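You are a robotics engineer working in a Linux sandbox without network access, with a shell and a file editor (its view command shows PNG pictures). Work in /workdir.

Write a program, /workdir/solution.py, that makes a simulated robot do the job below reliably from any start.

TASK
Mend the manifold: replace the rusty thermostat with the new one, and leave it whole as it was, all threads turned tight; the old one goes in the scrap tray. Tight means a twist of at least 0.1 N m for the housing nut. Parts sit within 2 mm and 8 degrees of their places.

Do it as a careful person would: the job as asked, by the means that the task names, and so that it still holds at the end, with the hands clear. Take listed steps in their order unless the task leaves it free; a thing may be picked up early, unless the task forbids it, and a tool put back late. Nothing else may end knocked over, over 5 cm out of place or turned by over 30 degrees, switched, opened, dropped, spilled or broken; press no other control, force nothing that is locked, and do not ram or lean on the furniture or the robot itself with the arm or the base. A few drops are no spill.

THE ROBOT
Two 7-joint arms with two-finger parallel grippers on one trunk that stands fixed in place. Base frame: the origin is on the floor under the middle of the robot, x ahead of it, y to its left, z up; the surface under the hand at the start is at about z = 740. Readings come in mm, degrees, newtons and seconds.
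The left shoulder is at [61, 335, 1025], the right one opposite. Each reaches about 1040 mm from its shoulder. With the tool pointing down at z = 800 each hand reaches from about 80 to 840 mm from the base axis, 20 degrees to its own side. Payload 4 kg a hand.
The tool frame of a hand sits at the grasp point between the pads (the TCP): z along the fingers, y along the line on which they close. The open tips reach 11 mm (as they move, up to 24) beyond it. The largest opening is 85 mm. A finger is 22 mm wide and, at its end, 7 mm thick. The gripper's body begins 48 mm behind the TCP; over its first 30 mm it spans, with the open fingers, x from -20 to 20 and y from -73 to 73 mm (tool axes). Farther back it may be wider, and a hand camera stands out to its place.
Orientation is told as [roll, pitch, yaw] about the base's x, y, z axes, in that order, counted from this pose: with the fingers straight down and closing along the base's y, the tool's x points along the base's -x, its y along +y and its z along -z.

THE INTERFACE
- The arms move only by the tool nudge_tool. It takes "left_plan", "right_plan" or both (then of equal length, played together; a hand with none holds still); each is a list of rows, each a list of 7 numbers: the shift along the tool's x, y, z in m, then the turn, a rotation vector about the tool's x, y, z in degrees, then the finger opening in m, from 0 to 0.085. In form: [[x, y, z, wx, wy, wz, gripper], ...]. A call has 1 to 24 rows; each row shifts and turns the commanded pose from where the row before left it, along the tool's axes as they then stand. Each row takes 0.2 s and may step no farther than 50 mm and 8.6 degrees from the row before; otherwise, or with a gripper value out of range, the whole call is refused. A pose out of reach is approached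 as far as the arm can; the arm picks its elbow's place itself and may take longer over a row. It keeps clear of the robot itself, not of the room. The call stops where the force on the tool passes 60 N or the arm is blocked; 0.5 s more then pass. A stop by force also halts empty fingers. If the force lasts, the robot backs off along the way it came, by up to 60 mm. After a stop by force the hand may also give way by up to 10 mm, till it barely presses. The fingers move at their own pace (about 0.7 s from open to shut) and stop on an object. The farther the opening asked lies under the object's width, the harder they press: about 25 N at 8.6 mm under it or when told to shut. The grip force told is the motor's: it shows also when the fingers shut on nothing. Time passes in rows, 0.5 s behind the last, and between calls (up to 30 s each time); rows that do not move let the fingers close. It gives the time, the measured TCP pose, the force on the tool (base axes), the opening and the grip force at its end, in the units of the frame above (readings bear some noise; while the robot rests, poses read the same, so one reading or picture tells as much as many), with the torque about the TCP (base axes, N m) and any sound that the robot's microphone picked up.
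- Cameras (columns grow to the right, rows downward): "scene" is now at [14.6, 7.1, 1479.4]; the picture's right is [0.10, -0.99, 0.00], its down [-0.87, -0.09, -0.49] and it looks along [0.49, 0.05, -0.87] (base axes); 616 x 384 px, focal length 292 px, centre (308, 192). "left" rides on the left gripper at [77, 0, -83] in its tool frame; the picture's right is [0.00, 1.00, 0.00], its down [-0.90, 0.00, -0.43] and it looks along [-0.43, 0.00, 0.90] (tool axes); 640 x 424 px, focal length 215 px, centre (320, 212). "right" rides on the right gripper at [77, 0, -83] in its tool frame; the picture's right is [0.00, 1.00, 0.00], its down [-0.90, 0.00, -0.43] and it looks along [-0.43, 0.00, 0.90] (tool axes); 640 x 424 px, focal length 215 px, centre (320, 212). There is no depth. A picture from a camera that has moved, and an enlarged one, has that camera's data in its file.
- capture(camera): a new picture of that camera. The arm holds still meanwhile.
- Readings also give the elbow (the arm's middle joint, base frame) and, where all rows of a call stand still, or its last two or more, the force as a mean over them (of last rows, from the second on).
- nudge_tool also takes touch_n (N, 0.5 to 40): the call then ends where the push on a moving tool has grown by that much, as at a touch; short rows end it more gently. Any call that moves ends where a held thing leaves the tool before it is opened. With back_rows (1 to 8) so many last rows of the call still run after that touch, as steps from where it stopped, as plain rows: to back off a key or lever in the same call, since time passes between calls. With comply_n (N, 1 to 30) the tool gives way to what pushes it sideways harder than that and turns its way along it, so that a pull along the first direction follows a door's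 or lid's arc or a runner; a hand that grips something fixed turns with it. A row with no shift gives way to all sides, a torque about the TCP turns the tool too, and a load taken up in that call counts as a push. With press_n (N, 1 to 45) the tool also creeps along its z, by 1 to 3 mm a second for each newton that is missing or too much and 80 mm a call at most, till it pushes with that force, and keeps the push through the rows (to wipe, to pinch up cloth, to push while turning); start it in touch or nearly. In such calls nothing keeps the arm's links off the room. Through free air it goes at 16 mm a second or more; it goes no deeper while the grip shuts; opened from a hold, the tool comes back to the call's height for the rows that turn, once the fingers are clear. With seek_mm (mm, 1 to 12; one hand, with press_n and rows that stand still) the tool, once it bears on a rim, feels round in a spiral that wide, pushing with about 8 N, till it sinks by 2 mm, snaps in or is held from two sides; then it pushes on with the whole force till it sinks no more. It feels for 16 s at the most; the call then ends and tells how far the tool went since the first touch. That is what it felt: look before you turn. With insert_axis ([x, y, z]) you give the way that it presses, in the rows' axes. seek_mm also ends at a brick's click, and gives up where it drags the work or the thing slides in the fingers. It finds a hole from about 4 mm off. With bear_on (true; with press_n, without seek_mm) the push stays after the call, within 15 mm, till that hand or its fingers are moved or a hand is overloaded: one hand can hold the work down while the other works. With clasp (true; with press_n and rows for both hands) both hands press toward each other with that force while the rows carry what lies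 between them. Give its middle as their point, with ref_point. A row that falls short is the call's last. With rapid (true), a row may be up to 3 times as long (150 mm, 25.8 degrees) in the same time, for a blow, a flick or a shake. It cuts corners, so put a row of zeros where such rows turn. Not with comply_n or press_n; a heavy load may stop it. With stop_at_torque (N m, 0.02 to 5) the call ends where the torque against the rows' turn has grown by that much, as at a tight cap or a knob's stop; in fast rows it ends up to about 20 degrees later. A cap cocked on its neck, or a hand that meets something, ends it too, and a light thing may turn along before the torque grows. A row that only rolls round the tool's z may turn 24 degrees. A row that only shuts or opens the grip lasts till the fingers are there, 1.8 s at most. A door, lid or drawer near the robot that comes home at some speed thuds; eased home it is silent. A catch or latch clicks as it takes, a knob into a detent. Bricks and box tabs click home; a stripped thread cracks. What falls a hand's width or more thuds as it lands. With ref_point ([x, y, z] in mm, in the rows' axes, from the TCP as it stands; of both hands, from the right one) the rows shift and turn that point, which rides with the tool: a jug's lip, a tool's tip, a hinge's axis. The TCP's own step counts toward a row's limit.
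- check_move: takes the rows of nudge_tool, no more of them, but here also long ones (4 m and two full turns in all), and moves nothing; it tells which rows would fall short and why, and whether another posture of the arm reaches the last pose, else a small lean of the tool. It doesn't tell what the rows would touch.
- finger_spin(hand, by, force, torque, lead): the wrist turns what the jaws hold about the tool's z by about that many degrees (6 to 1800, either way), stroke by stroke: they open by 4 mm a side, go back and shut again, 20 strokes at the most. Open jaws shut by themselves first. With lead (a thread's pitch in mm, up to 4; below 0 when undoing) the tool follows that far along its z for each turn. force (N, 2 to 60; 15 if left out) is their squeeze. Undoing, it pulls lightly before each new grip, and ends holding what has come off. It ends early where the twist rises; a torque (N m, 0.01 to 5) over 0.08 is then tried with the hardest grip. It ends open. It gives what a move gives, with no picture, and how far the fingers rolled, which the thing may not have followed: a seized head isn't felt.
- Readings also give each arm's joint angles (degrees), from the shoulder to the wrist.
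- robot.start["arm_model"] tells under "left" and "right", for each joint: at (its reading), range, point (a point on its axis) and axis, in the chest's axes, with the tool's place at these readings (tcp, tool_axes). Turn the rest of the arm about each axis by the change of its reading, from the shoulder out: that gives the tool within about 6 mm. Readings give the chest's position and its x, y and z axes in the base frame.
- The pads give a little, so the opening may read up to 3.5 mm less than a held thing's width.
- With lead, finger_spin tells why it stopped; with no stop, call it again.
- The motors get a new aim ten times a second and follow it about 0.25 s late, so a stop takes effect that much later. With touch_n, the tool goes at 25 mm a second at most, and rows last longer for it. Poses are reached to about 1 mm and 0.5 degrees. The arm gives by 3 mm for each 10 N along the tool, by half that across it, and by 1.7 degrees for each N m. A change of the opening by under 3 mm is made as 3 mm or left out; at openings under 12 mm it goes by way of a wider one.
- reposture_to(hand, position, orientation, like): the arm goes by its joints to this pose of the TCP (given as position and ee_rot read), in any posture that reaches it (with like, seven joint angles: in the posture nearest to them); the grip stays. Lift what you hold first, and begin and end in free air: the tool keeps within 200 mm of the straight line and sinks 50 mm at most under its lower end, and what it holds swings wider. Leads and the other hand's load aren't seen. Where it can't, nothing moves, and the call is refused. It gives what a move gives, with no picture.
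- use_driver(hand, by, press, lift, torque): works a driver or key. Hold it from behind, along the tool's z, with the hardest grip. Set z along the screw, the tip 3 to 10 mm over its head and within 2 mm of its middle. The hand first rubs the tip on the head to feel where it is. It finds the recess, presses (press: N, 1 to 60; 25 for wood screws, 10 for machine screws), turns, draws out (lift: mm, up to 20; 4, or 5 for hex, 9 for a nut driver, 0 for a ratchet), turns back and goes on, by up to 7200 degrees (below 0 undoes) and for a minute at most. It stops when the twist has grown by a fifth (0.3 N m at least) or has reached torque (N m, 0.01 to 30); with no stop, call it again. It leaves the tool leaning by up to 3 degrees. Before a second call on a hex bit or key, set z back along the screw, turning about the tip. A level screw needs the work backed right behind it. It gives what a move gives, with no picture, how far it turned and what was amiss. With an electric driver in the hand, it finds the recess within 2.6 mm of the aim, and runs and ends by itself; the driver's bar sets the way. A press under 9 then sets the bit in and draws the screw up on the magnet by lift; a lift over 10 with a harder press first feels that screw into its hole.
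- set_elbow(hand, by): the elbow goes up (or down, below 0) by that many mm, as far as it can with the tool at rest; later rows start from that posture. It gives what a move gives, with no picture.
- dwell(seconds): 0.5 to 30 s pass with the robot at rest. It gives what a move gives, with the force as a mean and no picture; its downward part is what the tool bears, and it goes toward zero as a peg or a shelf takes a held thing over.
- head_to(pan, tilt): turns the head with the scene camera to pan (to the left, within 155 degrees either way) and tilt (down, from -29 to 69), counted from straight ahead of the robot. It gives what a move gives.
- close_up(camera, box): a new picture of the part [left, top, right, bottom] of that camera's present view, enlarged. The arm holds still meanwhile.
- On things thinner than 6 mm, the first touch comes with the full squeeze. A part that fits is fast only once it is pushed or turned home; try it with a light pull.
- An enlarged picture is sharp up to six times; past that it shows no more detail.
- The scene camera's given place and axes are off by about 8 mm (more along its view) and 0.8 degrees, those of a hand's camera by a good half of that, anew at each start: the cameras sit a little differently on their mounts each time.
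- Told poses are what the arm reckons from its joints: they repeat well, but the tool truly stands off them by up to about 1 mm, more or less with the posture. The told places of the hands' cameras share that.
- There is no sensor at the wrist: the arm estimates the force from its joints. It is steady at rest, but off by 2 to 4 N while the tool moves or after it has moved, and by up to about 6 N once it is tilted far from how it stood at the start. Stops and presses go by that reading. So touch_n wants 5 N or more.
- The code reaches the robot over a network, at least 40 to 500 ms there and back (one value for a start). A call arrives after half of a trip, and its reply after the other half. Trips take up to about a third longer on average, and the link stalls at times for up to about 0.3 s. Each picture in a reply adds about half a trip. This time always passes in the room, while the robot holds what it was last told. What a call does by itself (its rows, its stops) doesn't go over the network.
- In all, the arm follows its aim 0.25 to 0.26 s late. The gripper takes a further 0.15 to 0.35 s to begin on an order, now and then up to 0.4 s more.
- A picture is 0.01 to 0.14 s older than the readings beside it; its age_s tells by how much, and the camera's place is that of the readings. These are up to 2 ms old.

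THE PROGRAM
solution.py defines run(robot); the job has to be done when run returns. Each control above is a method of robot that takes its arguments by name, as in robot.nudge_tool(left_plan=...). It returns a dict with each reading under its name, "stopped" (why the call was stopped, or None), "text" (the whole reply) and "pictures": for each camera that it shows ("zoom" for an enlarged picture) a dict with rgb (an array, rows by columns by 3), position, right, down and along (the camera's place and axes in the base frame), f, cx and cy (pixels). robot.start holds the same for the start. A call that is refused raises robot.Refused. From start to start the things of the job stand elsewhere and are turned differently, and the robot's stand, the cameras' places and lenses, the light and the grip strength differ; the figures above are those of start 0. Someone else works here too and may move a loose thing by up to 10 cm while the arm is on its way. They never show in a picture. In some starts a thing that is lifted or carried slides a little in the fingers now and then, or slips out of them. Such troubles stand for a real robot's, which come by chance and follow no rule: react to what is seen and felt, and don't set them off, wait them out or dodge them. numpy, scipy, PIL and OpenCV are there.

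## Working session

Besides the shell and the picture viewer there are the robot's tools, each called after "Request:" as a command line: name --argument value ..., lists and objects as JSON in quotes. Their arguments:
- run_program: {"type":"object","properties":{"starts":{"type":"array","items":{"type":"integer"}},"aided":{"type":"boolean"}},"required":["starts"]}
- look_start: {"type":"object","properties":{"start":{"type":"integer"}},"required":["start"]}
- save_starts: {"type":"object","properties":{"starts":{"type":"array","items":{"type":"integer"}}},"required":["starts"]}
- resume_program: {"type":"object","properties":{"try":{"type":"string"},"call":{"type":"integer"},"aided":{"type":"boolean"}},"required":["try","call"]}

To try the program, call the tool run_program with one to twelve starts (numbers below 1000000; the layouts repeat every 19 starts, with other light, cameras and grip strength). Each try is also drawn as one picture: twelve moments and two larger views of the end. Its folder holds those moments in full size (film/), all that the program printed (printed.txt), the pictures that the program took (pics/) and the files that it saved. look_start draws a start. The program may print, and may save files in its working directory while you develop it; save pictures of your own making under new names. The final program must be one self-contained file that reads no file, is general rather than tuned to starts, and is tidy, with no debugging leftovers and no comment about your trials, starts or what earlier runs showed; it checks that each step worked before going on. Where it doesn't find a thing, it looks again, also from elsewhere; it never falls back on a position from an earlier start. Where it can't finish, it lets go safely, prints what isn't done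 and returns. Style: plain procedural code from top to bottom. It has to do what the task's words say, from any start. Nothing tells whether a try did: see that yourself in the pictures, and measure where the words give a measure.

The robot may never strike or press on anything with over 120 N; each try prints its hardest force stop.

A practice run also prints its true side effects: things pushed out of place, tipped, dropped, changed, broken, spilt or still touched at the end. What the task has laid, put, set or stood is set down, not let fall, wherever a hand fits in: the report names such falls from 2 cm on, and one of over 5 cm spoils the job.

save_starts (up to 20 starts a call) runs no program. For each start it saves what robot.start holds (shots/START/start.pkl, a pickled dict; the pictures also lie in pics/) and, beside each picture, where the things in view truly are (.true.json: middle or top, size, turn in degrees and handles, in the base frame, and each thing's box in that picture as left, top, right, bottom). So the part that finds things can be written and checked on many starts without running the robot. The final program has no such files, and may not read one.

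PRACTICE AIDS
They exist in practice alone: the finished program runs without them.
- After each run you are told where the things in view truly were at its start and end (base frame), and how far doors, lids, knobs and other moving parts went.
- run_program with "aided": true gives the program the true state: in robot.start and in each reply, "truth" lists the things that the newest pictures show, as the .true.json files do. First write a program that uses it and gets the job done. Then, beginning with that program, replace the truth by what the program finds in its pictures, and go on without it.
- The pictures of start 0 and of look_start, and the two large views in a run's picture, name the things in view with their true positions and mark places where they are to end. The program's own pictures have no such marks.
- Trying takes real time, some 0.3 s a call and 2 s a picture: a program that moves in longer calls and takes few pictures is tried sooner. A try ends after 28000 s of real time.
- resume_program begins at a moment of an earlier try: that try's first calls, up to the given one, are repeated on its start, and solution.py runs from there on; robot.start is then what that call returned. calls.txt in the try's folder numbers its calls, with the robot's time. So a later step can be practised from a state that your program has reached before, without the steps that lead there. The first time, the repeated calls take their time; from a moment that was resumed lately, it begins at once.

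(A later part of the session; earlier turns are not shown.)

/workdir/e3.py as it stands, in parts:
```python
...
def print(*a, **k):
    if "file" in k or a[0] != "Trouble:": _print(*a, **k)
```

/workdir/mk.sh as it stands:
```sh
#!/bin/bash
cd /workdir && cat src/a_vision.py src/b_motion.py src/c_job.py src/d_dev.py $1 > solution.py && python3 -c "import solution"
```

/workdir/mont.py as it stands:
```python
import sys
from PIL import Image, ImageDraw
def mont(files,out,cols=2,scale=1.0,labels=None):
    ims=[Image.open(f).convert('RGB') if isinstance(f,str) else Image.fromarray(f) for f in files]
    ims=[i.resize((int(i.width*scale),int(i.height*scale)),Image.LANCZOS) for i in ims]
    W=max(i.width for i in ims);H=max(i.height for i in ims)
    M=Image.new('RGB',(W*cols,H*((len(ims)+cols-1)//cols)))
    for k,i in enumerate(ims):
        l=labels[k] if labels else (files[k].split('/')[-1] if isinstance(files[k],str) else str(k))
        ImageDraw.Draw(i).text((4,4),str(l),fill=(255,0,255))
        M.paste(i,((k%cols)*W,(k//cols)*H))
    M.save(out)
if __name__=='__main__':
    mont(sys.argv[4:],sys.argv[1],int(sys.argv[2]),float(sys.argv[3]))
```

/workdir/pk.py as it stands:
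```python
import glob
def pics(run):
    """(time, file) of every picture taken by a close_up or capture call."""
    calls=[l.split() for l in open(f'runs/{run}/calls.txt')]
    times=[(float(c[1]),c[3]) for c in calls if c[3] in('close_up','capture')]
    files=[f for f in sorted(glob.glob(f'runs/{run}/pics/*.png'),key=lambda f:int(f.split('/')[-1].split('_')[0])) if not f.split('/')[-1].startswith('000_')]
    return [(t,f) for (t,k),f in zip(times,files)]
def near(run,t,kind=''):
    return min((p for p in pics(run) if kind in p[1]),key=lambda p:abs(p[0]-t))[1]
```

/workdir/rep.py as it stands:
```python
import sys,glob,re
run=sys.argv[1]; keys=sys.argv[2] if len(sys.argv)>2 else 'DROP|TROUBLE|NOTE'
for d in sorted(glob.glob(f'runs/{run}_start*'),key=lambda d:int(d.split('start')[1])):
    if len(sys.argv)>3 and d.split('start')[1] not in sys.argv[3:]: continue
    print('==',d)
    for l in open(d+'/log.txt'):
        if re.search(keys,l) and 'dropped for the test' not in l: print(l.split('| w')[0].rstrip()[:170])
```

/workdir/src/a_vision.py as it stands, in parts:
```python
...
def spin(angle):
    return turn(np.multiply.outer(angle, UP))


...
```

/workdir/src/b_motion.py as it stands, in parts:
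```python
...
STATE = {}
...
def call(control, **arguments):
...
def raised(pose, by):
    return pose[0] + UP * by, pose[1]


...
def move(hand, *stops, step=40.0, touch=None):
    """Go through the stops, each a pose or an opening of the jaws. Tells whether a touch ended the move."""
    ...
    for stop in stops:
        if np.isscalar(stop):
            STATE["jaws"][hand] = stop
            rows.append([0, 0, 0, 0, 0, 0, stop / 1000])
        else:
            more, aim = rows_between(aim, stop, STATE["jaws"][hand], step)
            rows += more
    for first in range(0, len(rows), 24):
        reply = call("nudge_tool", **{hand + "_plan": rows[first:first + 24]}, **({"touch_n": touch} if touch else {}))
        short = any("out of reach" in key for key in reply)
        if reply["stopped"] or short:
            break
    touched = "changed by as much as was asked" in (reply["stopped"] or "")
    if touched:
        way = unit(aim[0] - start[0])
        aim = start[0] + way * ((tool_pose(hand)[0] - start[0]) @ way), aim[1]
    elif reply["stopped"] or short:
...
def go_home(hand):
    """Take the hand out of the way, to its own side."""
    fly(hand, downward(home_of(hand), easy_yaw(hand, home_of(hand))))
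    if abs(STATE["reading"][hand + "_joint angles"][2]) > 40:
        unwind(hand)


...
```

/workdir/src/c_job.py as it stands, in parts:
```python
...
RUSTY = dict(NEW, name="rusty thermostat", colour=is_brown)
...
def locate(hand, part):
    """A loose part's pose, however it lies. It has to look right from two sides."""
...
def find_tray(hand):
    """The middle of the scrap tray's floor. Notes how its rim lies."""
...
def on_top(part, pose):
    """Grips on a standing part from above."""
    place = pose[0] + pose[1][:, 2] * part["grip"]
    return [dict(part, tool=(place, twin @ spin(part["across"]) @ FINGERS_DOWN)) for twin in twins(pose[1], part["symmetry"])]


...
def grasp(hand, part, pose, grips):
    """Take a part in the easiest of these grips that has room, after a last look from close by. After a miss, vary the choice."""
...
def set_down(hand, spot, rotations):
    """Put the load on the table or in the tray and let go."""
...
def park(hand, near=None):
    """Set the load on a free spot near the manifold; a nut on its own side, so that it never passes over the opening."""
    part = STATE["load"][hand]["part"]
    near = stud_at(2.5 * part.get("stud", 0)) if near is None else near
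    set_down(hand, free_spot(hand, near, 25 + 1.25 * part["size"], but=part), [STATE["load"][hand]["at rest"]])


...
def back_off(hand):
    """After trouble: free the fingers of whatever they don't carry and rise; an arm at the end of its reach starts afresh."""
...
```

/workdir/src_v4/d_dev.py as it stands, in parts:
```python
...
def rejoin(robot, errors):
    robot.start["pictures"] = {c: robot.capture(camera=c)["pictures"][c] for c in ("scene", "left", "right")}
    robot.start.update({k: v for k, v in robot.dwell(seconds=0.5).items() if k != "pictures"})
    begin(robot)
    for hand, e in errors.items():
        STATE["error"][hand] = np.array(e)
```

View /tmp/m.png

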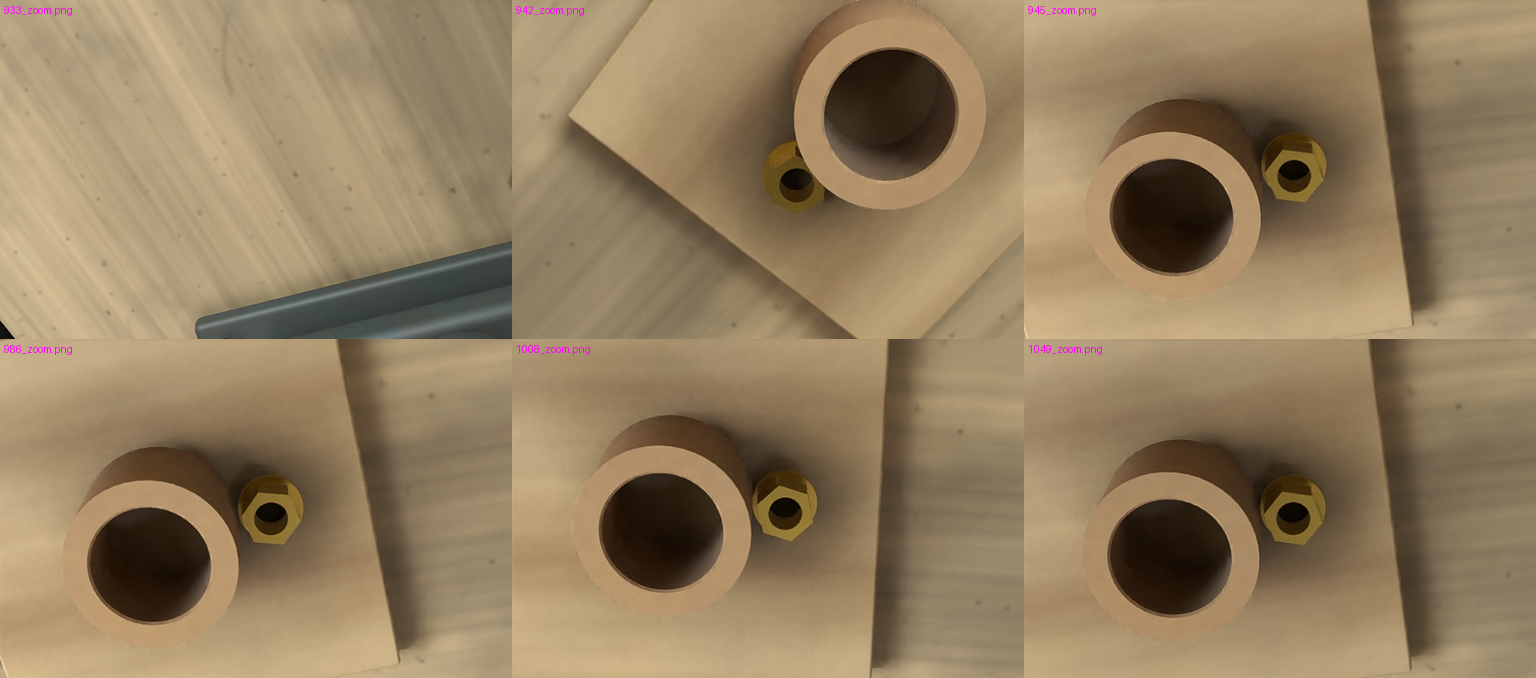

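```bash
cd /workdir && for r in 025_start3 025_start6 025_start14 025_start10 025_start17 025_start5 024_start4 024_start17 024_start18; do echo "== $r"; awk '/STEP put the rusty/{p=1} /STEP fit the new/{p=0} p' runs/$r/log.txt | grep -E "DROP|TROUBLE|recognise 2|lowered| grip |grasp" | sed 's/| w.*//; s/| off.*//' | cut -c1-130; done
```

```text
== 025_start3
 636.4 r recognise 2 rusty thermostat 0.67 score 0.66 at [374.32 -95.79 809.23] tilt 0.0 yaw 87.4 
 636.4 r grip 2 room 1.0 cost None slant 0.0 (9, 14) open 28  
 644.9 r grasp False [-0.11  0.   -0.6 ]  
 650.6 r DROP rusty thermostat 6 [-219.52  -39.25  112.5 ]  
 650.6 r TROUBLE the rusty thermostat slipped out of the fingers  
 700.4 r recognise 2 rusty thermostat 0.26 score 0.61 at [ 401.6  -234.4   764.18] tilt 58.6 yaw 77.4 
 700.4 r grip 250 room 1.0 cost 11.32 slant 2.16 (6.5, 17.5) open 17.5  
 713.6 r grasp False [-0.58  0.1  -0.15]  
 718.7 r DROP rusty thermostat 5 [-233.16  -45.83   76.8 ]  
 718.7 r TROUBLE the rusty thermostat slipped out of the fingers  
 763.9 r recognise 2 rusty thermostat 0.2 score 0.68 at [ 386.77 -367.7   767.01] tilt 58.7 yaw 98.7 
 763.9 r grip 244 room 1.0 cost 48.52 slant 14.76 (48.5, 59.5) open 64.75  
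 777.2 r grasp False [0.26 0.71 0.75]  
 787.1 r lowered [-0.07  0.43  0.35]  
 799.8 r recognise 2 rusty thermostat 0.18 score 0.69 at [ 408.61 -350.54  766.24] tilt 58.9 yaw 99.9 
== 025_start6
 620.7 r recognise 2 rusty thermostat 0.7 score 0.69 at [381.81 -15.27 809.4 ] tilt 0.0 yaw 108.2 
 620.7 r grip 2 room 1.0 cost None slant 0.0 (9, 14) open 28  
 629.2 r grasp False [ 0.43 -1.22 -0.53]  
 634.3 r DROP rusty thermostat 5 [-206.24   36.51  112.9 ]  
 634.3 r TROUBLE the rusty thermostat slipped out of the fingers  
 671.1 r recognise 2 rusty thermostat 0.72 score 0.71 at [ 403.44 -159.53  767.95] tilt 0.0 yaw 108.3 
 671.1 r grip 2 room 1.0 cost None slant 0.0 (9, 14) open 28  
 679.4 r grasp False [ 0.95 -0.87 -1.41]  
 685.2 r DROP rusty thermostat 5 [-274.62   47.83   78.9 ]  
 685.2 r TROUBLE the rusty thermostat slipped out of the fingers  
 697.5 r recognise 2 rusty thermostat 0.74 score 0.73 at [ 426.21 -294.19  772.13] tilt 0.0 yaw 107.9 
 697.5 r grip 2 room 1.0 cost None slant 0.0 (9, 14) open 28  
 706.0 r grasp False [-0.32 -0.49 -0.19]  
 714.1 r lowered [-0.46 -0.62  0.75]  
 725.1 r recognise 2 rusty thermostat 0.74 score 0.73 at [ 419.85 -290.46  772.06] tilt 0.0 yaw 107.6 
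== 025_start14
 634.1 r recognise 2 rusty thermostat 0.62 score 0.61 at [476.89 -55.93 808.94] tilt 0.0 yaw 66.1 
 634.1 r grip 2 room 1.0 cost None slant 0.0 (9, 14) open 28  
 645.1 r grasp False [ 0.22  0.34 -0.42]  
 650.4 r DROP rusty thermostat 4 [-155.79  -27.5   113.1 ]  
 650.4 r TROUBLE the rusty thermostat slipped out of the fingers  
 719.7 r recognise 2 rusty thermostat 0.21 score 0.81 at [ 413.03 -211.68  759.52] tilt 138.0 yaw 64.1 
 719.7 r grip 386 room 1.0 cost -2.49 slant 3.26 (20.5, 31.5) open 33.25  
 734.0 r grasp False [ 0.49  0.63 -0.17]  
 739.8 r DROP rusty thermostat 7 [-248.82  -38.43    1.6 ]  
 739.8 r TROUBLE the rusty thermostat slipped out of the fingers  
 756.5 r recognise 2 rusty thermostat 0.23 score 0.74 at [ 401.89 -334.43  764.63] tilt 135.7 yaw -141.0 
 756.5 r grip 362 room 1.0 cost -2.68 slant 3.16 (20.5, 31.5) open 33.25  
 771.2 r grasp False [-0.03 -0.22 -0.34]  
 781.4 r lowered [ 0.38  0.4  -0.01]  
 794.5 r recognise 2 rusty thermostat 0.21 score 0.74 at [ 417.61 -309.36  764.78] tilt 135.5 yaw -141.9 
== 025_start10
 606.4 r recognise 2 rusty thermostat 0.63 score 0.62 at [446.45 -18.39 809.49] tilt 0.0 yaw 153.5 
 606.4 r grip 2 room 1.0 cost None slant 0.0 (9, 14) open 28  
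 618.5 r grasp False [ 0.19 -0.17  0.15]  
 623.4 r TROUBLE the rusty thermostat slipped out of the fingers  
 667.1 r recognise 2 rusty thermostat 0.71 score 0.71 at [ 431.52 -251.92  768.52] tilt 0.0 yaw 112.0 
 667.1 r grip 2 room 1.0 cost None slant 0.0 (9, 14) open 28  
 678.6 r grasp False [ 0.44 -0.75 -0.09]  
 685.0 r DROP rusty thermostat 6 [-136.15  322.59   47.6 ]  
 685.0 r TROUBLE the rusty thermostat slipped out of the fingers  
 701.1 r recognise 2 rusty thermostat 0.81 score 0.81 at [ 421.92 -372.66  771.72] tilt 0.0 yaw 113.2 
 701.1 r grip 2 room 1.0 cost None slant 0.0 (9, 14) open 28  
 712.8 r grasp False [ 0.91  0.41 -0.34]  
 723.7 r lowered [-0.24 -0.15  0.3 ]  
 738.0 r recognise 2 rusty thermostat 0.77 score 0.77 at [ 422.22 -367.43  772.46] tilt 0.0 yaw 113.1 
== 025_start17
 611.1 r recognise 2 rusty thermostat 0.67 score 0.66 at [356.22  26.2  808.99] tilt 0.0 yaw 165.2 
 611.1 r grip 2 room 1.0 cost None slant 0.0 (9, 14) open 28  
 621.7 r grasp False [ 0.74 -0.14 -0.73]  
 627.7 r DROP rusty thermostat 6 [-113.96  228.45  112.4 ]  
 627.7 r TROUBLE the rusty thermostat slipped out of the fingers  
 686.2 r recognise 2 rusty thermostat 0.18 score 0.59 at [ 525.55 -228.99  763.22] tilt 58.7 yaw 44.1 
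 686.2 r grip 236 room 1.0 cost 20.98 slant 0.99 (48.5, 59.5) open 64.75  
 701.4 r grasp False [-0.17 -0.06 -0.51]  
 708.4 r DROP rusty thermostat 9 [-162.09  327.14   -9.5 ]  
 708.4 r TROUBLE the rusty thermostat slipped out of the fingers  
 778.9 r recognise 2 rusty thermostat 0.23 score 0.66 at [ 469.2  -336.35  768.25] tilt 58.1 yaw 64.5 
 778.9 r grip 234 room 1.0 cost 50.55 slant 15.78 (48.5, 59.5) open 64.75  
 796.7 r grasp False [ 0.08 -1.27  0.33]  
 798.8 r TROUBLE the rusty thermostat slipped out of the fingers  
 816.1 r recognise 2 rusty thermostat 0.23 score 0.67 at [ 464.34 -324.    767.41] tilt 57.9 yaw 59.5 
 816.1 r grip 240 room 1.0 cost 39.98 slant 10.49 (48.5, 59.5) open 64.75  
 833.8 r grasp False [0.68 0.49 1.44]  
 845.7 r lowered [ 0.17 -0.53 -0.07]  
 860.6 r recognise 2 rusty thermostat 0.23 score 0.72 at [ 427.61 -330.03  766.72] tilt 58.0 yaw 60.6 
== 025_start5
 678.8 r recognise 2 rusty thermostat 0.57 score 0.55 at [385.18 -90.98 809.84] tilt 0.0 yaw 21.2 
 678.8 r grip 2 room 1.0 cost None slant 0.0 (9, 14) open 28  
 695.1 r grasp False [ 0.95  0.69 -0.16]  
 700.7 r DROP rusty thermostat 2 [ -45.81 -105.17  112.2 ]  
 700.7 r TROUBLE the rusty thermostat slipped out of the fingers  
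 744.7 r recognise 2 rusty thermostat 0.7 score 0.68 at [ 380.41 -175.55  767.22] tilt 0.0 yaw 21.5 
 744.7 r grip 2 room 1.0 cost None slant 0.0 (9, 14) open 28  
 757.6 r grasp False [ 0.83 -0.08 -0.34]  
 764.1 r DROP rusty thermostat 2 [ -63.73 -145.1   111.9 ]  
 764.1 r TROUBLE the rusty thermostat slipped out of the fingers  
 809.5 r recognise 2 rusty thermostat 0.69 score 0.68 at [ 382.23 -179.21  767.86] tilt 0.0 yaw 21.5 
 809.5 r grip 2 room 1.0 cost None slant 0.0 (9, 14) open 28  
 822.4 r grasp False [-0.   -0.49 -0.3 ]  
 836.1 r lowered [ 0.09 -0.01  0.03]  
 849.8 r recognise 2 rusty thermostat 0.67 score 0.67 at [ 366.93 -400.29  771.1 ] tilt 0.0 yaw 21.3 
== 024_start4
 546.1 r recognise 2 rusty thermostat 0.64 score 0.63 at [462.34  64.99 809.07] tilt 0.0 yaw 128.8 
 546.1 r grip 2 room 1.0 cost None slant 0.0 (9, 14) open 28  
 557.4 r grasp False [-0.52  0.52 -0.18]  
 564.9 r DROP rusty thermostat 11 [-268.62  245.88   47.3 ]  
 564.9 r TROUBLE the rusty thermostat slipped out of the fingers  
 580.5 r recognise 2 rusty thermostat 0.72 score 0.72 at [ 437.71 -304.02  772.4 ] tilt 0.0 yaw 96.6 
 580.5 r grip 2 room 1.0 cost None slant 0.0 (9, 14) open 28  
 591.5 r grasp False [ 0.18 -0.17 -0.22]  
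 602.5 r lowered [-0.16  0.16 -0.45]  
 616.1 r recognise 2 rusty thermostat 0.71 score 0.69 at [ 435.8  -298.83  772.53] tilt 0.0 yaw 97.1 
== 024_start17
 840.2 r recognise 2 rusty thermostat 0.6 score 0.57 at [356.37  26.24 809.58] tilt 0.0 yaw 164.3 
 840.2 r grip 2 room 1.0 cost None slant 0.0 (9, 14) open 28  
 852.9 r grasp False [ 0.3  -0.23  0.17]  
 858.3 r DROP rusty thermostat 3 [-66.95 129.3  112.4 ]  
 858.3 r TROUBLE the rusty thermostat slipped out of the fingers  
 904.9 r recognise 2 rusty thermostat 0.66 score 0.64 at [375.32 -70.01 767.53] tilt 0.0 yaw 144.2 
 904.9 r grip 2 room 1.0 cost None slant 0.0 (9, 14) open 28  
 915.1 r grasp False [-0.21 -0.62  0.28]  
 922.1 r DROP rusty thermostat 10 [-166.49  323.92   48.7 ]  
 922.1 r TROUBLE the rusty thermostat slipped out of the fingers  
 936.8 r recognise 2 rusty thermostat 0.74 score 0.73 at [ 430.62 -335.82  771.67] tilt 0.0 yaw 112.5 
 936.8 r grip 2 room 1.0 cost None slant 0.0 (9, 14) open 28  
 946.9 r grasp False [-0.43  0.71 -0.05]  
 956.9 r lowered [ 0.57  0.59 -0.45]  
 969.6 r recognise 2 rusty thermostat 0.79 score 0.79 at [ 430.31 -328.36  771.77] tilt 0.0 yaw 112.8 
== 024_start18
 523.3 r recognise 2 rusty thermostat 0.56 score 0.57 at [474.93 -23.16 810.22] tilt 3.7 yaw 93.4 
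 523.3 r grip 2 room 1.0 cost None slant 3.68 (9, 14) open 28  
 534.5 r grasp False [-0.18  0.16 -0.44]  
 540.6 r DROP rusty thermostat 6 [-192.42   31.8    79.  ]  
 540.6 r TROUBLE the rusty thermostat slipped out of the fingers  
 554.2 r recognise 2 rusty thermostat 0.7 score 0.69 at [ 458.12 -207.81  772.54] tilt 0.0 yaw 59.7 
 554.2 r grip 2 room 1.0 cost None slant 0.0 (9, 14) open 28  
 564.2 r grasp False [-0.28  0.4  -0.07]  
 569.0 r DROP rusty thermostat 1 [-187.67   30.94  113.2 ]  
 569.0 r TROUBLE the rusty thermostat slipped out of the fingers  
 581.8 r recognise 2 rusty thermostat 0.68 score 0.65 at [ 460.78 -205.99  773.21] tilt 0.0 yaw 54.6 
 581.8 r grip 2 room 1.0 cost None slant 0.0 (9, 14) open 28  
 592.4 r grasp False [-0.45  0.19 -0.18]  
 603.7 r lowered [ 0.44 -0.22 -0.76]  
 616.2 r recognise 2 rusty thermostat 0.65 score 0.64 at [ 457.56 -220.87  773.65] tilt 0.0 yaw 54.9 
```

```bash
cd /workdir && for r in 025_start6:679 025_start10:678; do d=${r%:*}; t=${r#*:}; echo == $d; awk -v t=$t '$2>t && $2<t+62' runs/$d/calls.txt | tr '\n' ';' | sed 's/ s / /g; s/nudge_tool/N/g'; echo; awk -v t=$t '$1>t && $1<t+62' runs/$d/log.txt | cut -c1-210; done; echo; awk '$1>1070 && $1<1460' runs/025_start17/log.txt | grep -E "DROP|TROUBLE|recognise 2|lowered| grip |grasp|sits|load" | sed 's/| w.*//' | cut -c1-190; ls runs/025_start10
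```

```text
== 025_start6
336 679.4 N;337 681.3 N;338 684.0 N;339 685.2 N;340 686.4 N;341 687.5 N;342 689.9 N;343 690.0 capture;344 691.7 N;345 692.8 dwell;346 692.8 close_up;347 696.5 N;348 697.5 dwell;349 697.6 close_up;350 700.9 N;351 702.0 dwell;352 702.1 close_up;353 703.1 N;354 704.9 N;355 706.0 N;356 707.8 N;357 708.6 N;358 709.7 dwell;359 709.7 close_up;360 710.8 N;361 712.2 N;362 713.0 N;363 714.1 N;364 716.1 N;365 718.7 N;366 718.8 capture;367 720.4 N;368 721.5 dwell;369 721.6 close_up;370 724.0 N;371 725.1 dwell;372 725.2 close_up;373 727.5 N;374 730.3 N;375 735.2 reposture_to;376 736.2 dwell;377 736.3 capture;378 738.3 N;379 739.4 dwell;380 739.5 close_up;
 679.4 r grasp False [ 0.95 -0.87 -1.41]  | w 12.0 g 22.6 J [-14, 52, -63, 116, 60, 54, 26]
 685.2 r DROP rusty thermostat 5 [-274.62   47.83   78.9 ]  | w 0.0 g 17.7 J [-43, 46, -79, 114, 50, 66, 51]
 685.2 r NOTE None dropped for the test []  | w 0.0 g 17.7 J [-43, 46, -79, 114, 50, 66, 51]
 685.2 r TROUBLE the rusty thermostat slipped out of the fingers  | w 0.0 g 17.7 J [-43, 46, -79, 114, 50, 66, 51]
 689.9 r tray [ 420.92 -289.38] [147.09 117.67] 78.69 [([420.0, -289.0, 754.0], -101.0)]  | w 8.0 g 0.0 J [-63, 25, -84, 107, 27, 72, 26]
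 692.8 r recognise 1 rusty thermostat 0.76 score 0.74 at [ 426.28 -294.2   772.61] tilt 0.0 yaw 108.0 | off [0.28 0.8  0.61] tilt 0 dyaw -0 | w 8.0 g 0.0 J [-38, 30, -64, 111, 32, 60, -2]
 697.5 r recognise 1 rusty thermostat 0.74 score 0.74 at [ 426.11 -294.04  772.55] tilt 0.0 yaw 107.3 | off [0.11 0.96 0.55] tilt 0 dyaw -1 | w 8.0 g 0.0 J [-44, 43, -82, 110, 46, 70, 53]
 697.5 r recognise 2 rusty thermostat 0.74 score 0.73 at [ 426.21 -294.19  772.13] tilt 0.0 yaw 107.9 | off [0.21 0.81 0.13] tilt 0 dyaw -0 | w 8.0 g 0.0 J [-44, 43, -82, 110, 46, 70, 53]
 697.5 r grip 2 room 1.0 cost None slant 0.0 (9, 14) open 28  | w 8.0 g 0.0 J [-44, 43, -82, 110, 46, 70, 53]
 702.0 r last look score 0.77 at [ 426.42 -294.01  771.99] tilt 0.0 yaw 107.7 | off [ 0.42  0.99 -0.01] tilt 0 dyaw -0 | w 27.9 g 0.1 J [-40, 49, -74, 116, 56, 62, 47]
 706.0 r grasp False [-0.32 -0.49 -0.19]  | w 12.0 g 23.0 J [-36, 53, -67, 118, 62, 56, 42]
 709.7 r load [-0.07  0.55 -0.96] 0.23 [0.   0.   0.13] score 0.60 at [ 421.16 -289.21  794.45] tilt 0.0 yaw 107.7 | off [0.16 0.79 0.45] tilt 0 dyaw -0 | w 12.0 g 23.1 J [-38, 50, -70, 118, 59, 58, 44]
 714.1 r lowered [-0.46 -0.62  0.75]  | w 12.0 g 23.1 J [-36, 53, -68, 119, 62, 56, 41]
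 718.7 r tray [ 420.95 -289.79] [147.82 118.76] 79.51 [([420.0, -289.0, 754.0], -101.0)]  | w 27.3 g 0.0 J [-62, 27, -85, 106, 29, 74, 32]
 721.5 r recognise 1 rusty thermostat 0.75 score 0.75 at [ 419.9  -290.37  772.08] tilt 0.0 yaw 107.4 | off [-0.1   0.63  0.08] tilt 0 dyaw -1 | w 27.3 g 0.1 J [-39, 30, -65, 111, 32, 60, 0]
 725.1 r recognise 1 rusty thermostat 0.77 score 0.75 at [ 419.95 -290.67  771.68] tilt 0.0 yaw 107.9 | off [-0.05  0.33 -0.32] tilt 0 dyaw -0 | w 27.3 g 0.0 J [-45, 48, -89, 111, 51, 76, 49]
 725.1 r recognise 2 rusty thermostat 0.74 score 0.73 at [ 419.85 -290.46  772.06] tilt 0.0 yaw 107.6 | off [-0.15  0.54  0.06] tilt 0 dyaw -0 | w 27.3 g 0.0 J [-45, 48, -89, 111, 51, 76, 49]
 725.1 l STEP fit the new thermostat  | w 85.3 g 0.1 J [1, 4, 22, 98, -2, 78, 0]
 735.2 r repostured [ 380.4 -440.1 1069.9] None  | w 27.3 g 0.1 J [-21, 4, -2, 98, 0, 78, 0]
 739.4 l recognise 1 new thermostat 0.66 score 0.66 at [351.83 286.32 777.4 ] tilt 5.8 yaw 134.9 | off [-0.78 -0.77 -0.58] tilt 8 dyaw 1 | w 85.3 g 0.1 J [14, 8, 8, 124, -2, 49, 0]
== 025_start10
274 678.6 N;275 680.7 N;276 683.6 N;277 685.0 N;278 686.5 N;279 688.4 N;280 691.5 N;281 691.9 capture;282 694.0 N;283 695.4 dwell;284 695.8 close_up;285 699.7 N;286 701.1 dwell;287 701.5 close_up;288 705.7 N;289 707.1 dwell;290 707.5 close_up;291 709.0 N;292 711.1 N;293 712.8 N;294 714.9 N;295 716.1 N;296 717.6 dwell;297 718.0 close_up;298 719.5 N;299 721.1 N;300 722.2 N;301 723.7 N;302 725.7 N;303 729.4 N;304 729.8 capture;305 731.9 N;306 733.3 dwell;307 733.7 close_up;308 736.6 N;309 738.0 dwell;310 738.4 close_up;
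 678.6 r grasp False [ 0.44 -0.75 -0.09]  | w 12.0 g 35.0 J [-26, 48, -59, 117, 57, 50, 46]
 685.0 r DROP rusty thermostat 6 [-136.15  322.59   47.6 ]  | w 0.0 g 27.6 J [-51, 44, -70, 116, 51, 58, 67]
 685.0 r NOTE None dropped for the test []  | w 0.0 g 27.6 J [-51, 44, -70, 116, 51, 58, 67]
 685.0 r TROUBLE the rusty thermostat slipped out of the fingers  | w 0.0 g 27.6 J [-51, 44, -70, 116, 51, 58, 67]
 691.5 r tray [ 422.64 -366.77] [118.17 148.29] 105.42 [([423.0, -366.0, 754.0], -75.0)]  | w 8.0 g 0.0 J [-72, 17, -72, 107, 17, 68, 33]
 695.4 r recognise 1 rusty thermostat 0.81 score 0.81 at [ 421.93 -372.59  771.75] tilt 0.0 yaw 113.3 | off [-0.07  0.41 -0.25] tilt 0 dyaw 0 | w 8.0 g 0.1 J [-45, 25, -53, 111, 24, 56, -6]
 701.1 r recognise 1 rusty thermostat 0.82 score 0.82 at [ 421.88 -372.49  772.08] tilt 0.0 yaw 112.9 | off [-0.12  0.51  0.08] tilt 0 dyaw -0 | w 8.0 g 0.1 J [-56, 36, -73, 110, 38, 63, 50]
 701.1 r recognise 2 rusty thermostat 0.81 score 0.81 at [ 421.92 -372.66  771.72] tilt 0.0 yaw 113.2 | off [-0.08  0.34 -0.28] tilt 0 dyaw 0 | w 8.0 g 0.1 J [-56, 36, -73, 110, 38, 63, 50]
 701.1 r grip 2 room 1.0 cost None slant 0.0 (9, 14) open 28  | w 8.0 g 0.1 J [-56, 36, -73, 110, 38, 63, 50]
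 707.1 r last look score 0.81 at [ 422.29 -372.31  771.64] tilt 0.0 yaw 112.9 | off [ 0.29  0.69 -0.36] tilt 0 dyaw -0 | w 28.1 g 0.0 J [-52, 48, -72, 117, 54, 59, 66]
 712.8 r grasp False [ 0.91  0.41 -0.34]  | w 12.0 g 34.8 J [-49, 51, -65, 119, 61, 54, 61]
 717.6 r load [ 0.04  0.68 -0.36] -0.18 [-0.   -0.    0.47] score 0.59 at [ 423.9  -365.82  793.8 ] tilt 0.0 yaw 112.5 | off [-0.1   1.18 -0.2 ] tilt 1 dyaw -1 | w 12.0 g 34.5 J [-49, 49, -68, 118, 57, 56, 62]
 723.7 r lowered [-0.24 -0.15  0.3 ]  | w 12.0 g 34.8 J [-48, 51, -65, 119, 61, 54, 60]
 729.4 r tray [ 422.79 -366.74] [118.14 148.14] 105.26 [([423.0, -366.0, 754.0], -75.0)]  | w 27.2 g 0.0 J [-73, 21, -77, 106, 22, 70, 38]
 733.3 r recognise 1 rusty thermostat 0.81 score 0.80 at [ 422.15 -367.58  772.16] tilt 0.0 yaw 113.4 | off [-0.85  0.42  0.16] tilt 0 dyaw 0 | w 27.2 g 0.0 J [-47, 26, -56, 111, 26, 56, -2]
 738.0 r recognise 1 rusty thermostat 0.78 score 0.78 at [ 422.27 -367.52  772.07] tilt 0.0 yaw 113.2 | off [-0.73  0.48  0.07] tilt 0 dyaw 0 | w 27.2 g 0.0 J [-56, 39, -77, 110, 42, 66, 51]
 738.0 r recognise 2 rusty thermostat 0.77 score 0.77 at [ 422.22 -367.43  772.46] tilt 0.0 yaw 113.1 | off [-0.78  0.57  0.46] tilt 0 dyaw 0 | w 27.2 g 0.0 J [-56, 39, -77, 110, 42, 66, 51]
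 738.0 l STEP fit the new thermostat  | w 85.2 g 0.0 J [2, 4, 23, 98, -2, 78, 0]

1072.1 l DROP new thermostat 13 [ -39.14 -349.62  113.2 ]  
1072.1 l TROUBLE the new thermostat slipped out of the fingers  
1085.1 l recognise 2 new thermostat 0.2 score 0.65 at [492.88 355.13 762.75] tilt 58.6 yaw 60.1 | off [-0.53  0.34 -0.33] tilt 59 dyaw 0 
1085.1 l sits [136.71 328.65 -46.25] 75.17  
1085.1 l grip 2 room 1.0 cost None slant 0.0 (50, 56) open 68  
1100.7 l grasp False [-0.4  -0.45  0.24]  
1108.1 l load [-0.46  0.69  0.91] 1.39 [ 3.01  2.62 -2.32] score 0.79 at [578.2  402.15 784.6 ] tilt 56.0 yaw 162.8 | off [-0.26  0.44  0.36] tilt 56 dyaw -0 
1114.2 l lowered [ 0.77 -0.03 -0.15]  
1126.7 l recognise 2 new thermostat 0.22 score 0.68 at [580.18 401.98 762.39] tilt 57.9 yaw 160.6 | off [-0.29  0.33 -0.73] tilt 58 dyaw 1 
1126.7 l grip 1 room 1.0 cost None slant 20.27 (50, 56) open 68  
1145.0 l grasp False [-0.16 -0.47 -0.45]  
1150.7 l load [-1.06  0.83 -1.63] 6.96 [ 0.26 -0.14 -0.13] score 0.86 at [581.06 403.04 790.32] tilt 0.0 yaw 143.3 | off [-0.94  1.04  0.32] tilt 1 dyaw 0 
1156.7 l lowered [ 0.36 -0.06 -0.28]  
1169.8 l recognise 2 new thermostat 0.78 score 0.77 at [582.7  401.06 767.56] tilt 0.0 yaw 143.1 | off [-0.3   1.06 -0.44] tilt 0 dyaw 0 
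1169.8 l grip 2 room 1.0 cost None slant 0.0 (9, 14) open 28  
1181.3 l grasp False [ 0.11 -0.22  0.08]  
1187.0 l TROUBLE the new thermostat slipped out of the fingers  
1262.0 l recognise 2 new thermostat 0.15 score 0.22 at [176.08 441.17 795.2 ] tilt 89.7 yaw 52.5 | off [-115.75  228.72   33.18] tilt 140 dyaw 21 
1271.3 l recognise 2 new thermostat 0.09 score 0.28 at [154.75 415.38 766.26] tilt 91.4 yaw 46.8 | off [-143.24  208.04    4.36] tilt 140 dyaw 15 
1307.6 l recognise 2 new thermostat 0.15 score 0.34 at [438.98  58.41 768.72] tilt 109.1 yaw -70.0 | off [ 144.99 -147.95    8.02] tilt 140 dyaw 78 
1316.4 l recognise 2 new thermostat 0.11 score 0.36 at [432.93  58.57 766.61] tilt 108.6 yaw -69.8 | off [ 138.95 -147.78    5.88] tilt 140 dyaw 78 
1350.2 l recognise 2 new thermostat 0.23 score 0.71 at [296.01 209.02 759.37] tilt 140.0 yaw 34.5 | off [-0.35  1.21  0.43] tilt 140 dyaw 3 
1350.2 l sits [-60.15 182.54 -49.63] 49.55  
1350.2 l grip 2 room 1.0 cost None slant 0.0 (50, 56) open 68  
1365.4 l grasp False [-0.09 -0.02  0.24]  
1372.9 l load [-0.11  0.7  -0.44] 0.38 [0.49 0.16 0.86] score 0.65 at [578.68 401.77 781.57] tilt 140.0 yaw -170.9 | off [-0.65  0.32 -0.37] tilt 140 dyaw 0 
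1379.0 l lowered [0.45 0.35 0.39]  
1391.3 l recognise 2 new thermostat 0.21 score 0.73 at [578.72 402.19 758.7 ] tilt 140.3 yaw 23.5 | off [-0.7   0.71 -0.22] tilt 140 dyaw 14 
1391.3 l grip 1 room 1.0 cost None slant 28.0 (50, 56) open 68  
1409.0 l grasp False [0.14 0.19 0.31]  
1416.3 l load [-2.45  0.43 -2.25] -12.57 [5.88 0.35 2.04] score 0.66 at [579.12 404.81 785.3 ] tilt 59.8 yaw -178.3 | off [-0.35  1.24 -0.72] tilt 60 dyaw -3 
1422.4 l lowered [ 0.22  0.05 -0.55]  
1436.5 l recognise 2 new thermostat 0.21 score 0.67 at [579.76 402.14 763.4 ] tilt 57.9 yaw -176.0 | off [-0.81  0.48  0.28] tilt 58 dyaw 2 
1436.5 l grip 1 room 1.0 cost None slant 20.26 (50, 56) open 68  
1455.0 l grasp False [-0.21 -0.37 -0.53]  
calls.txt
film
film.png
log.txt
pics
printed.txt
solution.py
```

```bash
cd /workdir && awk '$1>1450 && $1<1560' runs/025_start17/log.txt | grep -E "DROP|TROUBLE|recognise 2|lowered| grip |grasp|sits|load|STEP" | sed 's/| w.*//' | cut -c1-190; awk '$1>890 && $1<1075' runs/025_start17/log.txt | grep -E "DROP|TROUBLE|recognise 2|lowered| grip |grasp|sits|load|STEP" | sed 's/| w.*//' | cut -c1-190;  python3 rep.py 024 'DROP|NOTE' 2 6 14 10 3 13 5; cat runs/025_start17/printed.txt
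```

```text
1455.0 l grasp False [-0.21 -0.37 -0.53]  
1460.7 l load [-0.7   0.57 -2.3 ] 6.95 [ 1.18  0.07 -1.62] score 0.68 at [577.74 403.24 790.43] tilt 0.0 yaw 179.1 | off [-1.26  1.24 -0.57] tilt 1 dyaw 1 
1466.7 l lowered [ 0.06 -0.04 -0.17]  
1479.4 l recognise 2 new thermostat 0.77 score 0.76 at [579.09 400.83 766.71] tilt 0.0 yaw 175.9 | off [-0.91  0.83 -1.29] tilt 0 dyaw -0 
1479.4 l grip 2 room 1.0 cost None slant 0.0 (9, 14) open 28  
1491.9 l grasp False [-0.   -0.04  0.06]  
1504.3 l load [-0.07 -0.5  -0.67] 0.21 [0.   0.1  0.27] score 0.58 at [356.22  28.25 834.41] tilt 0.0 yaw 164.3 | off [-0.78  1.25  0.41] tilt 1 dyaw -1 
1510.7 l lowered [-0.17 -0.12  0.11]  
1520.4 l recognise 2 new thermostat 0.75 score 0.75 at [355.77  27.16 809.01] tilt 0.0 yaw 164.3 | off [-0.23  1.16  0.01] tilt 0 dyaw -1 
1520.4 l sits [ 0.08 -0.21  0.01] 0.17  
1520.4 r STEP put the housing back  
1540.8 r recognise 2 housing 0.69 score 0.67 at [ 343.18 -140.82  740.39] tilt 0.0 yaw 87.3 | off [0.18 0.18 0.39] tilt 0 dyaw 0 
1540.8 r sits [ -12.5  -168.2   -71.61] 77.16  
1540.8 r grip 2 room 1.0 cost None slant 0.0 (30, 36) open 55  
1553.5 r grasp False [-0.27  0.05  0.35]  
 904.1 l grasp False [ 0.57  0.62 -0.25]  
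 910.4 l DROP new thermostat 5 [ 37.82 -46.92 113.4 ]  
 910.4 l TROUBLE the new thermostat slipped out of the fingers  
1049.2 l recognise 2 new thermostat 0.24 score 0.66 at [309.55 266.27 761.75] tilt 58.5 yaw 156.6 | off [-0.83  1.15 -1.34] tilt 59 dyaw 1 
1049.2 l sits [-46.61 239.79 -47.25] 8.42  
1049.2 l grip 2 room 1.0 cost None slant 0.0 (50, 56) open 68  
1064.2 l grasp False [ 0.52 -0.07  0.28]  
1072.1 l DROP new thermostat 13 [ -39.14 -349.62  113.2 ]  
1072.1 l TROUBLE the new thermostat slipped out of the fingers  
== runs/024_start2
 241.1 r DROP first nut 3 [ -16.8  -137.25  112.7 ]
 461.9 r DROP housing 6 [121.81 131.58  44.6 ]
 503.2 r DROP rusty thermostat 12 [-171.79 -172.35   14.3 ]
 576.8 l DROP new thermostat 2 [238.72  98.23 113.3 ]
 651.7 l DROP new thermostat 20 [421.36  82.34 113.1 ]
 806.5 r DROP housing 10 [-55.59 -23.82 112.9 ]
== runs/024_start3
 411.0 r DROP second nut 2 [130.94   8.22 113.3 ]
 434.9 r DROP second nut 4 [158.67  10.58  44.9 ]
 461.4 r DROP housing 2 [ 97.98  68.75 112.4 ]
== runs/024_start5
 540.0 r DROP housing 7 [ -8.46 163.6   10.7 ]
 557.1 r DROP housing 1 [ -2.58  35.78 113.2 ]
== runs/024_start6
 231.6 r DROP first nut 4 [-112.8   108.17   79.2 ]
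 447.3 r DROP housing 9 [-343.93 -123.16   79.2 ]
 486.9 r DROP rusty thermostat 9 [-271.39   48.27   47.4 ]
 549.3 r DROP rusty thermostat 0 [-251.27   16.36  113.4 ]
 643.9 l DROP new thermostat 4 [132.59   7.81 113.2 ]
 948.9 l DROP new thermostat 12 [ 45.28  40.32 112.3 ]
1264.2 r DROP first nut 3 [-74.92  48.45 112.5 ]
== runs/024_start10
 266.5 r DROP first nut 7 [-119.37  107.66  -23.4 ]
 470.1 r DROP second nut 6 [132.69 -81.62   9.7 ]
 505.4 r DROP housing 3 [-10.57 156.02 113.  ]
 587.5 r DROP rusty thermostat 5 [-81.39 193.39 113.1 ]
 651.8 r DROP rusty thermostat 2 [-83.65 200.76 112.8 ]
 793.6 l DROP new thermostat 6 [ 0.71 -1.14 53.4 ]
 827.6 l DROP new thermostat 2 [-0.7   0.47 83.2 ]
 933.6 r DROP housing 0 [  3.58  91.03 113.9 ]
1298.5 r DROP second nut 12 [47.37  0.34 68.2 ]
== runs/024_start13
 433.1 r DROP second nut 9 [155.49  24.89 -23.2 ]
 463.5 r DROP housing 1 [ 61.2   71.08 112.3 ]
 529.2 r DROP housing 7 [-76.59 -46.06 112.8 ]
== runs/024_start14
 425.2 r DROP second nut 7 [134.56  83.57 -23.9 ]
 455.1 r DROP housing 0 [ 23.22  53.93 113.  ]
 520.6 r DROP housing 3 [ 56.42 130.16 112.9 ]
 749.1 r DROP rusty thermostat 6 [-219.15  -38.05  112.8 ]
 785.9 r DROP rusty thermostat 6 [-252.93  -44.11   23.2 ]
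 880.6 l DROP new thermostat 7 [-1.6   1.38 85.2 ]
 910.7 l DROP new thermostat 9 [ -0.55   5.47 112.6 ]
Not done: put the second nut back; tighten the first nut; tighten the second nut; see that the rusty thermostat is still in the tray
```

```bash
cd /workdir && grep -E "calibrated|stub|seat score" runs/024_start4/log.txt | head -6 | cut -c1-200; awk '$2>556 && $2<572' runs/024_start4/calls.txt; cat e2.py | head -40; grep -E "spot|recognise 2 (first|second|housing)" runs/024_start4/log.txt | head -8 | cut -c1-140
```

```text
  36.5 l calibrated [ 1.87 -0.92  5.36 -0.11 -0.26 -0.42] [0.65 0.61 0.71 0.65] score 0.61 at [462.03  66.29 812.  ] tilt 0.0 yaw 128.7 | off [0.03 0.29 0.  ] tilt 0 dyaw -0 | w 85.2 g 0.2 J [29, 30, 
  36.5 l stub [[0.68 0.  ]] 128.69  | w 85.2 g 0.2 J [29, 30, -6, 89, 3, 61, -83]
  66.8 r calibrated [ 4.34  0.75 -1.39  0.33 -0.32  0.3 ] [0.64 0.68 0.65 0.67] score 0.64 at [462.22  65.34 812.  ] tilt 0.0 yaw 128.5 | off [ 0.22 -0.66  0.  ] tilt 0 dyaw -1 | w 85.2 g 0.1 J [36, 4
  66.8 r stub [[0.67 0.  ]] 128.45  | w 85.2 g 0.1 J [36, 41, -18, 71, 13, 70, 68]
  74.5 r seat score 0.65 at [462.25  64.92 812.  ] tilt 0.0 yaw 128.5 | w 85.2 g 0.0 J [42, 33, -2, 85, 1, 62, 9]
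 283.9 r seat score 0.72 at [462.09  65.31 812.  ] tilt 0.0 yaw 128.6 | w 8.0 g 0.0 J [87, 54, 80, 84, -53, 85, 0]
215 557.4 s nudge_tool
216 559.5 s nudge_tool
217 563.2 s nudge_tool
218 564.9 s nudge_tool
219 566.4 s nudge_tool
220 568.3 s nudge_tool
221 571.0 s nudge_tool
222 571.3 s capture


def truths(name):
    return [(t["centre"], t["tilt"]) for t in STATE["reading"].get("truth", []) if t["name"] == name and "centre" in t]


def run(robot):
    begin(robot)
    hand = "right"
    work(hand, calibrate, ())
    x = STUDS[0]; part = NUTS[x]
    seat = find_seat(hand)
    unscrew(hand, seat, part, nut_on_stud(hand, seat, x))
    rng = np.random.default_rng(int(abs(seat[0][0] * 100)))
    def regain(hand):
        if not STATE["load"][hand]:
            if apart(STATE["near"][part["name"]], stud_at(x)) < 20:
                seat = find_seat(hand); nut = nut_on_stud(hand, seat, x)
                if nut is not None:
                    unscrew(hand, seat, part, nut); return True
            pose = locate(hand, part)
            print("  found", np.round((middle_of(part, pose) - STATE["seat"][0]) @ STATE["seat"][1] + UP * 72), "tilt", round(tilt_of(pose[1][:, 2])))
            fetch(hand, part, pose)
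        return True
    for k in range(7):
        r = [90, 45, 30, 20, 60, 12, 6][k]; a = rng.uniform(-100, 100) + 180
        z = [925, 925, 925, 925, 925, 880, 880][k]
        off = STATE["seat"][1] @ (spin(a)[:, 0] * r)
        yaw = stroke_middle(hand, STATE["seat"], stud_at(x))
        try:
            fly(hand, downward(at_height(stud_at(x) + off, z), yaw))
            log(hand, "DROP", k, r, a, z)
            print("drop", k, np.round(spin(a)[:, 0] * r), z)
            forget_load(hand); move(hand, 20)
        except Trouble as t:
            pass
        back_off(hand)
        t0 = STATE["reading"]["clock"]
        ok = work(hand, regain, ())
        print("  regained" if ok else "  LOST", round(STATE["reading"]["clock"] - t0), "s")
 263.7 r spot [ 483. -105.] 60.0 35.0 121.95  | w 12.8 g 25.6 J [74, 63, 80, 77, -62, 87, -21]
 278.9 r recognise 2 first nut 0.8 score 0.79 at [485.18 -83.   740.64] tilt 0.0 yaw 51.5 | off [ 0.18 -0.    1.14] tilt 0 dyaw 0 | w 8.0 g 
 466.2 r spot [351. 180.] 58.8 35.0 122.0  | w 12.8 g 25.7 J [82, 62, 77, 75, -60, 86, -32]
 487.3 r recognise 2 second nut 0.79 score 0.79 at [351.27 179.88 741.14] tilt 0.0 yaw 40.9 | off [ 0.27 -0.12  1.64] tilt 0 dyaw -0 | w 28.
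 505.5 r spot [363. -96.] 93.92 68.75 121.36  | w 32.8 g 25.7 J [46, 41, 3, 73, -2, 67, -4]
 525.9 r recognise 2 housing 0.66 score 0.65 at [362.87 -95.97 741.02] tilt 0.0 yaw 128.5 | off [-0.13  0.03  1.02] tilt 0 dyaw -0 | w 47.6 
 787.5 r recognise 2 housing 0.69 score 0.68 at [363.1  -96.21 740.51] tilt 0.0 yaw 128.5 | off [ 0.1  -0.21  0.51] tilt 0 dyaw -1 | w 27.2 
 820.3 r recognise 2 housing 0.13 score 0.32 at [445.65  33.23 830.65] tilt 74.3 yaw 111.7 | off [38.78 61.45 73.56] tilt 108 dyaw -31 | w 8
```

```bash
cd /workdir && cat > x1.py <<'EOF'


MODE = "table"
def run(robot):
    rejoin(robot, {"right": [4.34, 0.75, -1.39, 0.33, -0.32, 0.3]})
    STATE.update(seat=(np.array([462.2, 65.3, 812.0]), spin(128.5)), working="right", overviews=[])
    STATE["near"] = {"housing": np.array([363., -96, 770]), "first nut": np.array([485., -83, 745]), "tray": np.array([436., -299, 744]), RUSTY["name"]: np.array([437., -304, 772])}
    hand = "right"
    STATE["jaws"][hand] = 0
    back_off(hand)
    tray = find_tray(hand)
    if MODE == "none":
        return
    pose = locate(hand, RUSTY)
    grasp(hand, RUSTY, pose, on_top(RUSTY, pose))
    if MODE == "table":
        park(hand, tray)
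        pose = locate(hand, RUSTY)
        print("parked", pose[0])
        grasp(hand, RUSTY, pose, on_top(RUSTY, pose))
    if MODE == "high":
        move(hand, raised(STATE["aim"][hand], 120))
        call("dwell", seconds=3)
    set_down(hand, tray, spin(np.arange(0.0, 360, 30)) @ STATE["load"][hand]["at rest"])
    go_home(hand)
EOF
./mk.sh x1.py
```

```text
(no output)
```

Request:
resume_program --try "runs/024_start4" --call 218 --aided true

```text
start 4: the program ran to its end; ended at 652 s after 52 calls; force stops 0; side effects: thermostat worn was dropped, not set down; picture: runs/026_start4/film.png
truly, at the start (base frame, mm): water manifold middle [456.0, 61.0, 785.0], turned -51.0 degrees; thermostat middle [503.0, 351.0, 773.0], turned -14.0 degrees; thermostat housing middle [462.0, 66.0, 845.0], turned -51.0 degrees; housing nut middle [433.0, 102.0, 827.0], turned -51.0 degrees; housing nut middle [492.0, 29.0, 827.0], turned -51.0 degrees; scrap tray top [436.0, -299.0, 744.0], turned -82.0 degrees; spare part board middle [480.0, 286.0, 760.0], turned -65.0 degrees
truly, at the end (base frame, mm): water manifold middle [456.0, 61.0, 785.0], turned -51.0 degrees; thermostat middle [503.0, 351.0, 773.0], turned -14.0 degrees; thermostat housing middle [363.0, -96.0, 773.0], turned -51.0 degrees; housing nut middle [351.0, 180.0, 745.0], turned -49.0 degrees; housing nut middle [485.0, -83.0, 745.0], turned 21.0 degrees; rusty thermostat middle [436.0, -301.0, 768.0], turned -83.0 degrees; scrap tray top [436.0, -299.0, 744.0], turned -82.0 degrees; scrap tray middle [436.0, -299.0, 754.0], turned -82.0 degrees; red plug middle [487.0, 567.0, 748.0], turned 0.0 degrees; spare part board middle [480.0, 286.0, 760.0], turned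 -65.0 degrees; red plug middle [522.0, 602.0, 748.0], turned 0.0 degrees; red plug middle [557.0, 572.0, 748.0], turned 0.0 degrees; red plug middle [592.0, 607.0, 748.0], turned 0.0 degrees; orange t-shirt middle [438.0, -720.0, 751.0], its own corners (two of the hem, then the upper outer ends) [[595.0, -674.0, 748.0], [595.0, -766.0, 750.0], [493.0, -820.0, 750.0], [493.0, -619.0, 750.0]], the middle of its top edge [621.0, -720.0, 742.0], 29% lying open; black plug middle [627.0, 617.0, 748.0], turned 0.0 degrees
parked [ 344.62 -465.39  769.27]
```

```bash
cd /workdir && cat dv.py; python3 -c "
from pk import *
for t in (875,934,1211): print(near('025_start17',t,'scene'))
" > /tmp/f.txt; cat /tmp/f.txt; python3 mont.py /tmp/m.png 2 1.25 $(cat /tmp/f.txt)
```

```text
import sys,glob,json,time
sys.path.insert(0,'/workdir')
exec(open('/workdir/src/a_vision.py').read())
from cal import load
from tr import truth,start
from mont import mont
np.set_printoptions(precision=2,suppress=True,linewidth=200)
def draw(view,model,p,R,edges=False):
    im=view['rgb'].copy()
    if edges: im[edge_distances(view).min(0)==0]=(0,255,255)
    for u,v in project(view,seen_edges(model,(view['at']-p)@R)[:,:3]@R.T+p):
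        cv2.circle(im,(int(round(u*8)),int(round(v*8))),10,(255,0,255),-1,cv2.LINE_AA,3)
    return im
def frame(a,yaw=0):
    a=unit(a); ax=np.cross(UP,a); ang=np.degrees(np.arctan2(np.linalg.norm(ax),a[2]))
    return turn(unit(ax+[1e-9,0,0])*ang)@turn([0,0,yaw])
def zooms(s,h,ks,run='011'):
    fs=sorted(glob.glob(f'runs/{run}_start{s}/pics/*_zoom.png')); m=np.load(f'tmp/m_{s}_{h}.npy')
    return [view_of(load(fs[k]),m) for k in ks]
import re
def entries(run):
    """(label, hand, view, pose estimate) for every logged fit of a run, paired with the last zoom picture before it."""
    calls=[l.split() for l in open(f'runs/{run}/calls.txt')]
    times=[float(c[1]) for c in calls if c[3]=='close_up']
    files=sorted(glob.glob(f'runs/{run}/pics/*_zoom.png'),key=lambda f:int(f.split('/')[-1].split('_')[0]))
    err={'l':np.zeros(6),'r':np.zeros(6)}; out=[]
    for l in open(f'runs/{run}/printed.txt'):
        m=re.match(r'\s*([\d.]+) ([lr]) (.*?)score ([\d.]+) at \[(.*?)\] tilt ([\d.]+) yaw ([-\d.]+)',l)
        if not m: continue
        t,h,label=float(m[1]),m[2],m[3]
        if label.startswith('calibrated'): err[h]=np.array(re.search(r'\[(.*?)\]',label)[1].split(),float)
        k=int(np.argmin([abs(x-t-0.4) for x in times]))
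        out.append(dict(t=t,label=label.split('[')[0].strip(),hand=h,file=files[k],prev=files[k-1],err=err[h].copy(),score=float(m[4]),p=np.array(m[5].split(),float),tilt=float(m[6]),yaw=float(m[7]),line=l.strip()))
    return out
runs/025_start17/pics/413_scene.png
runs/025_start17/pics/442_scene.png
runs/025_start17/pics/571_scene.png
```

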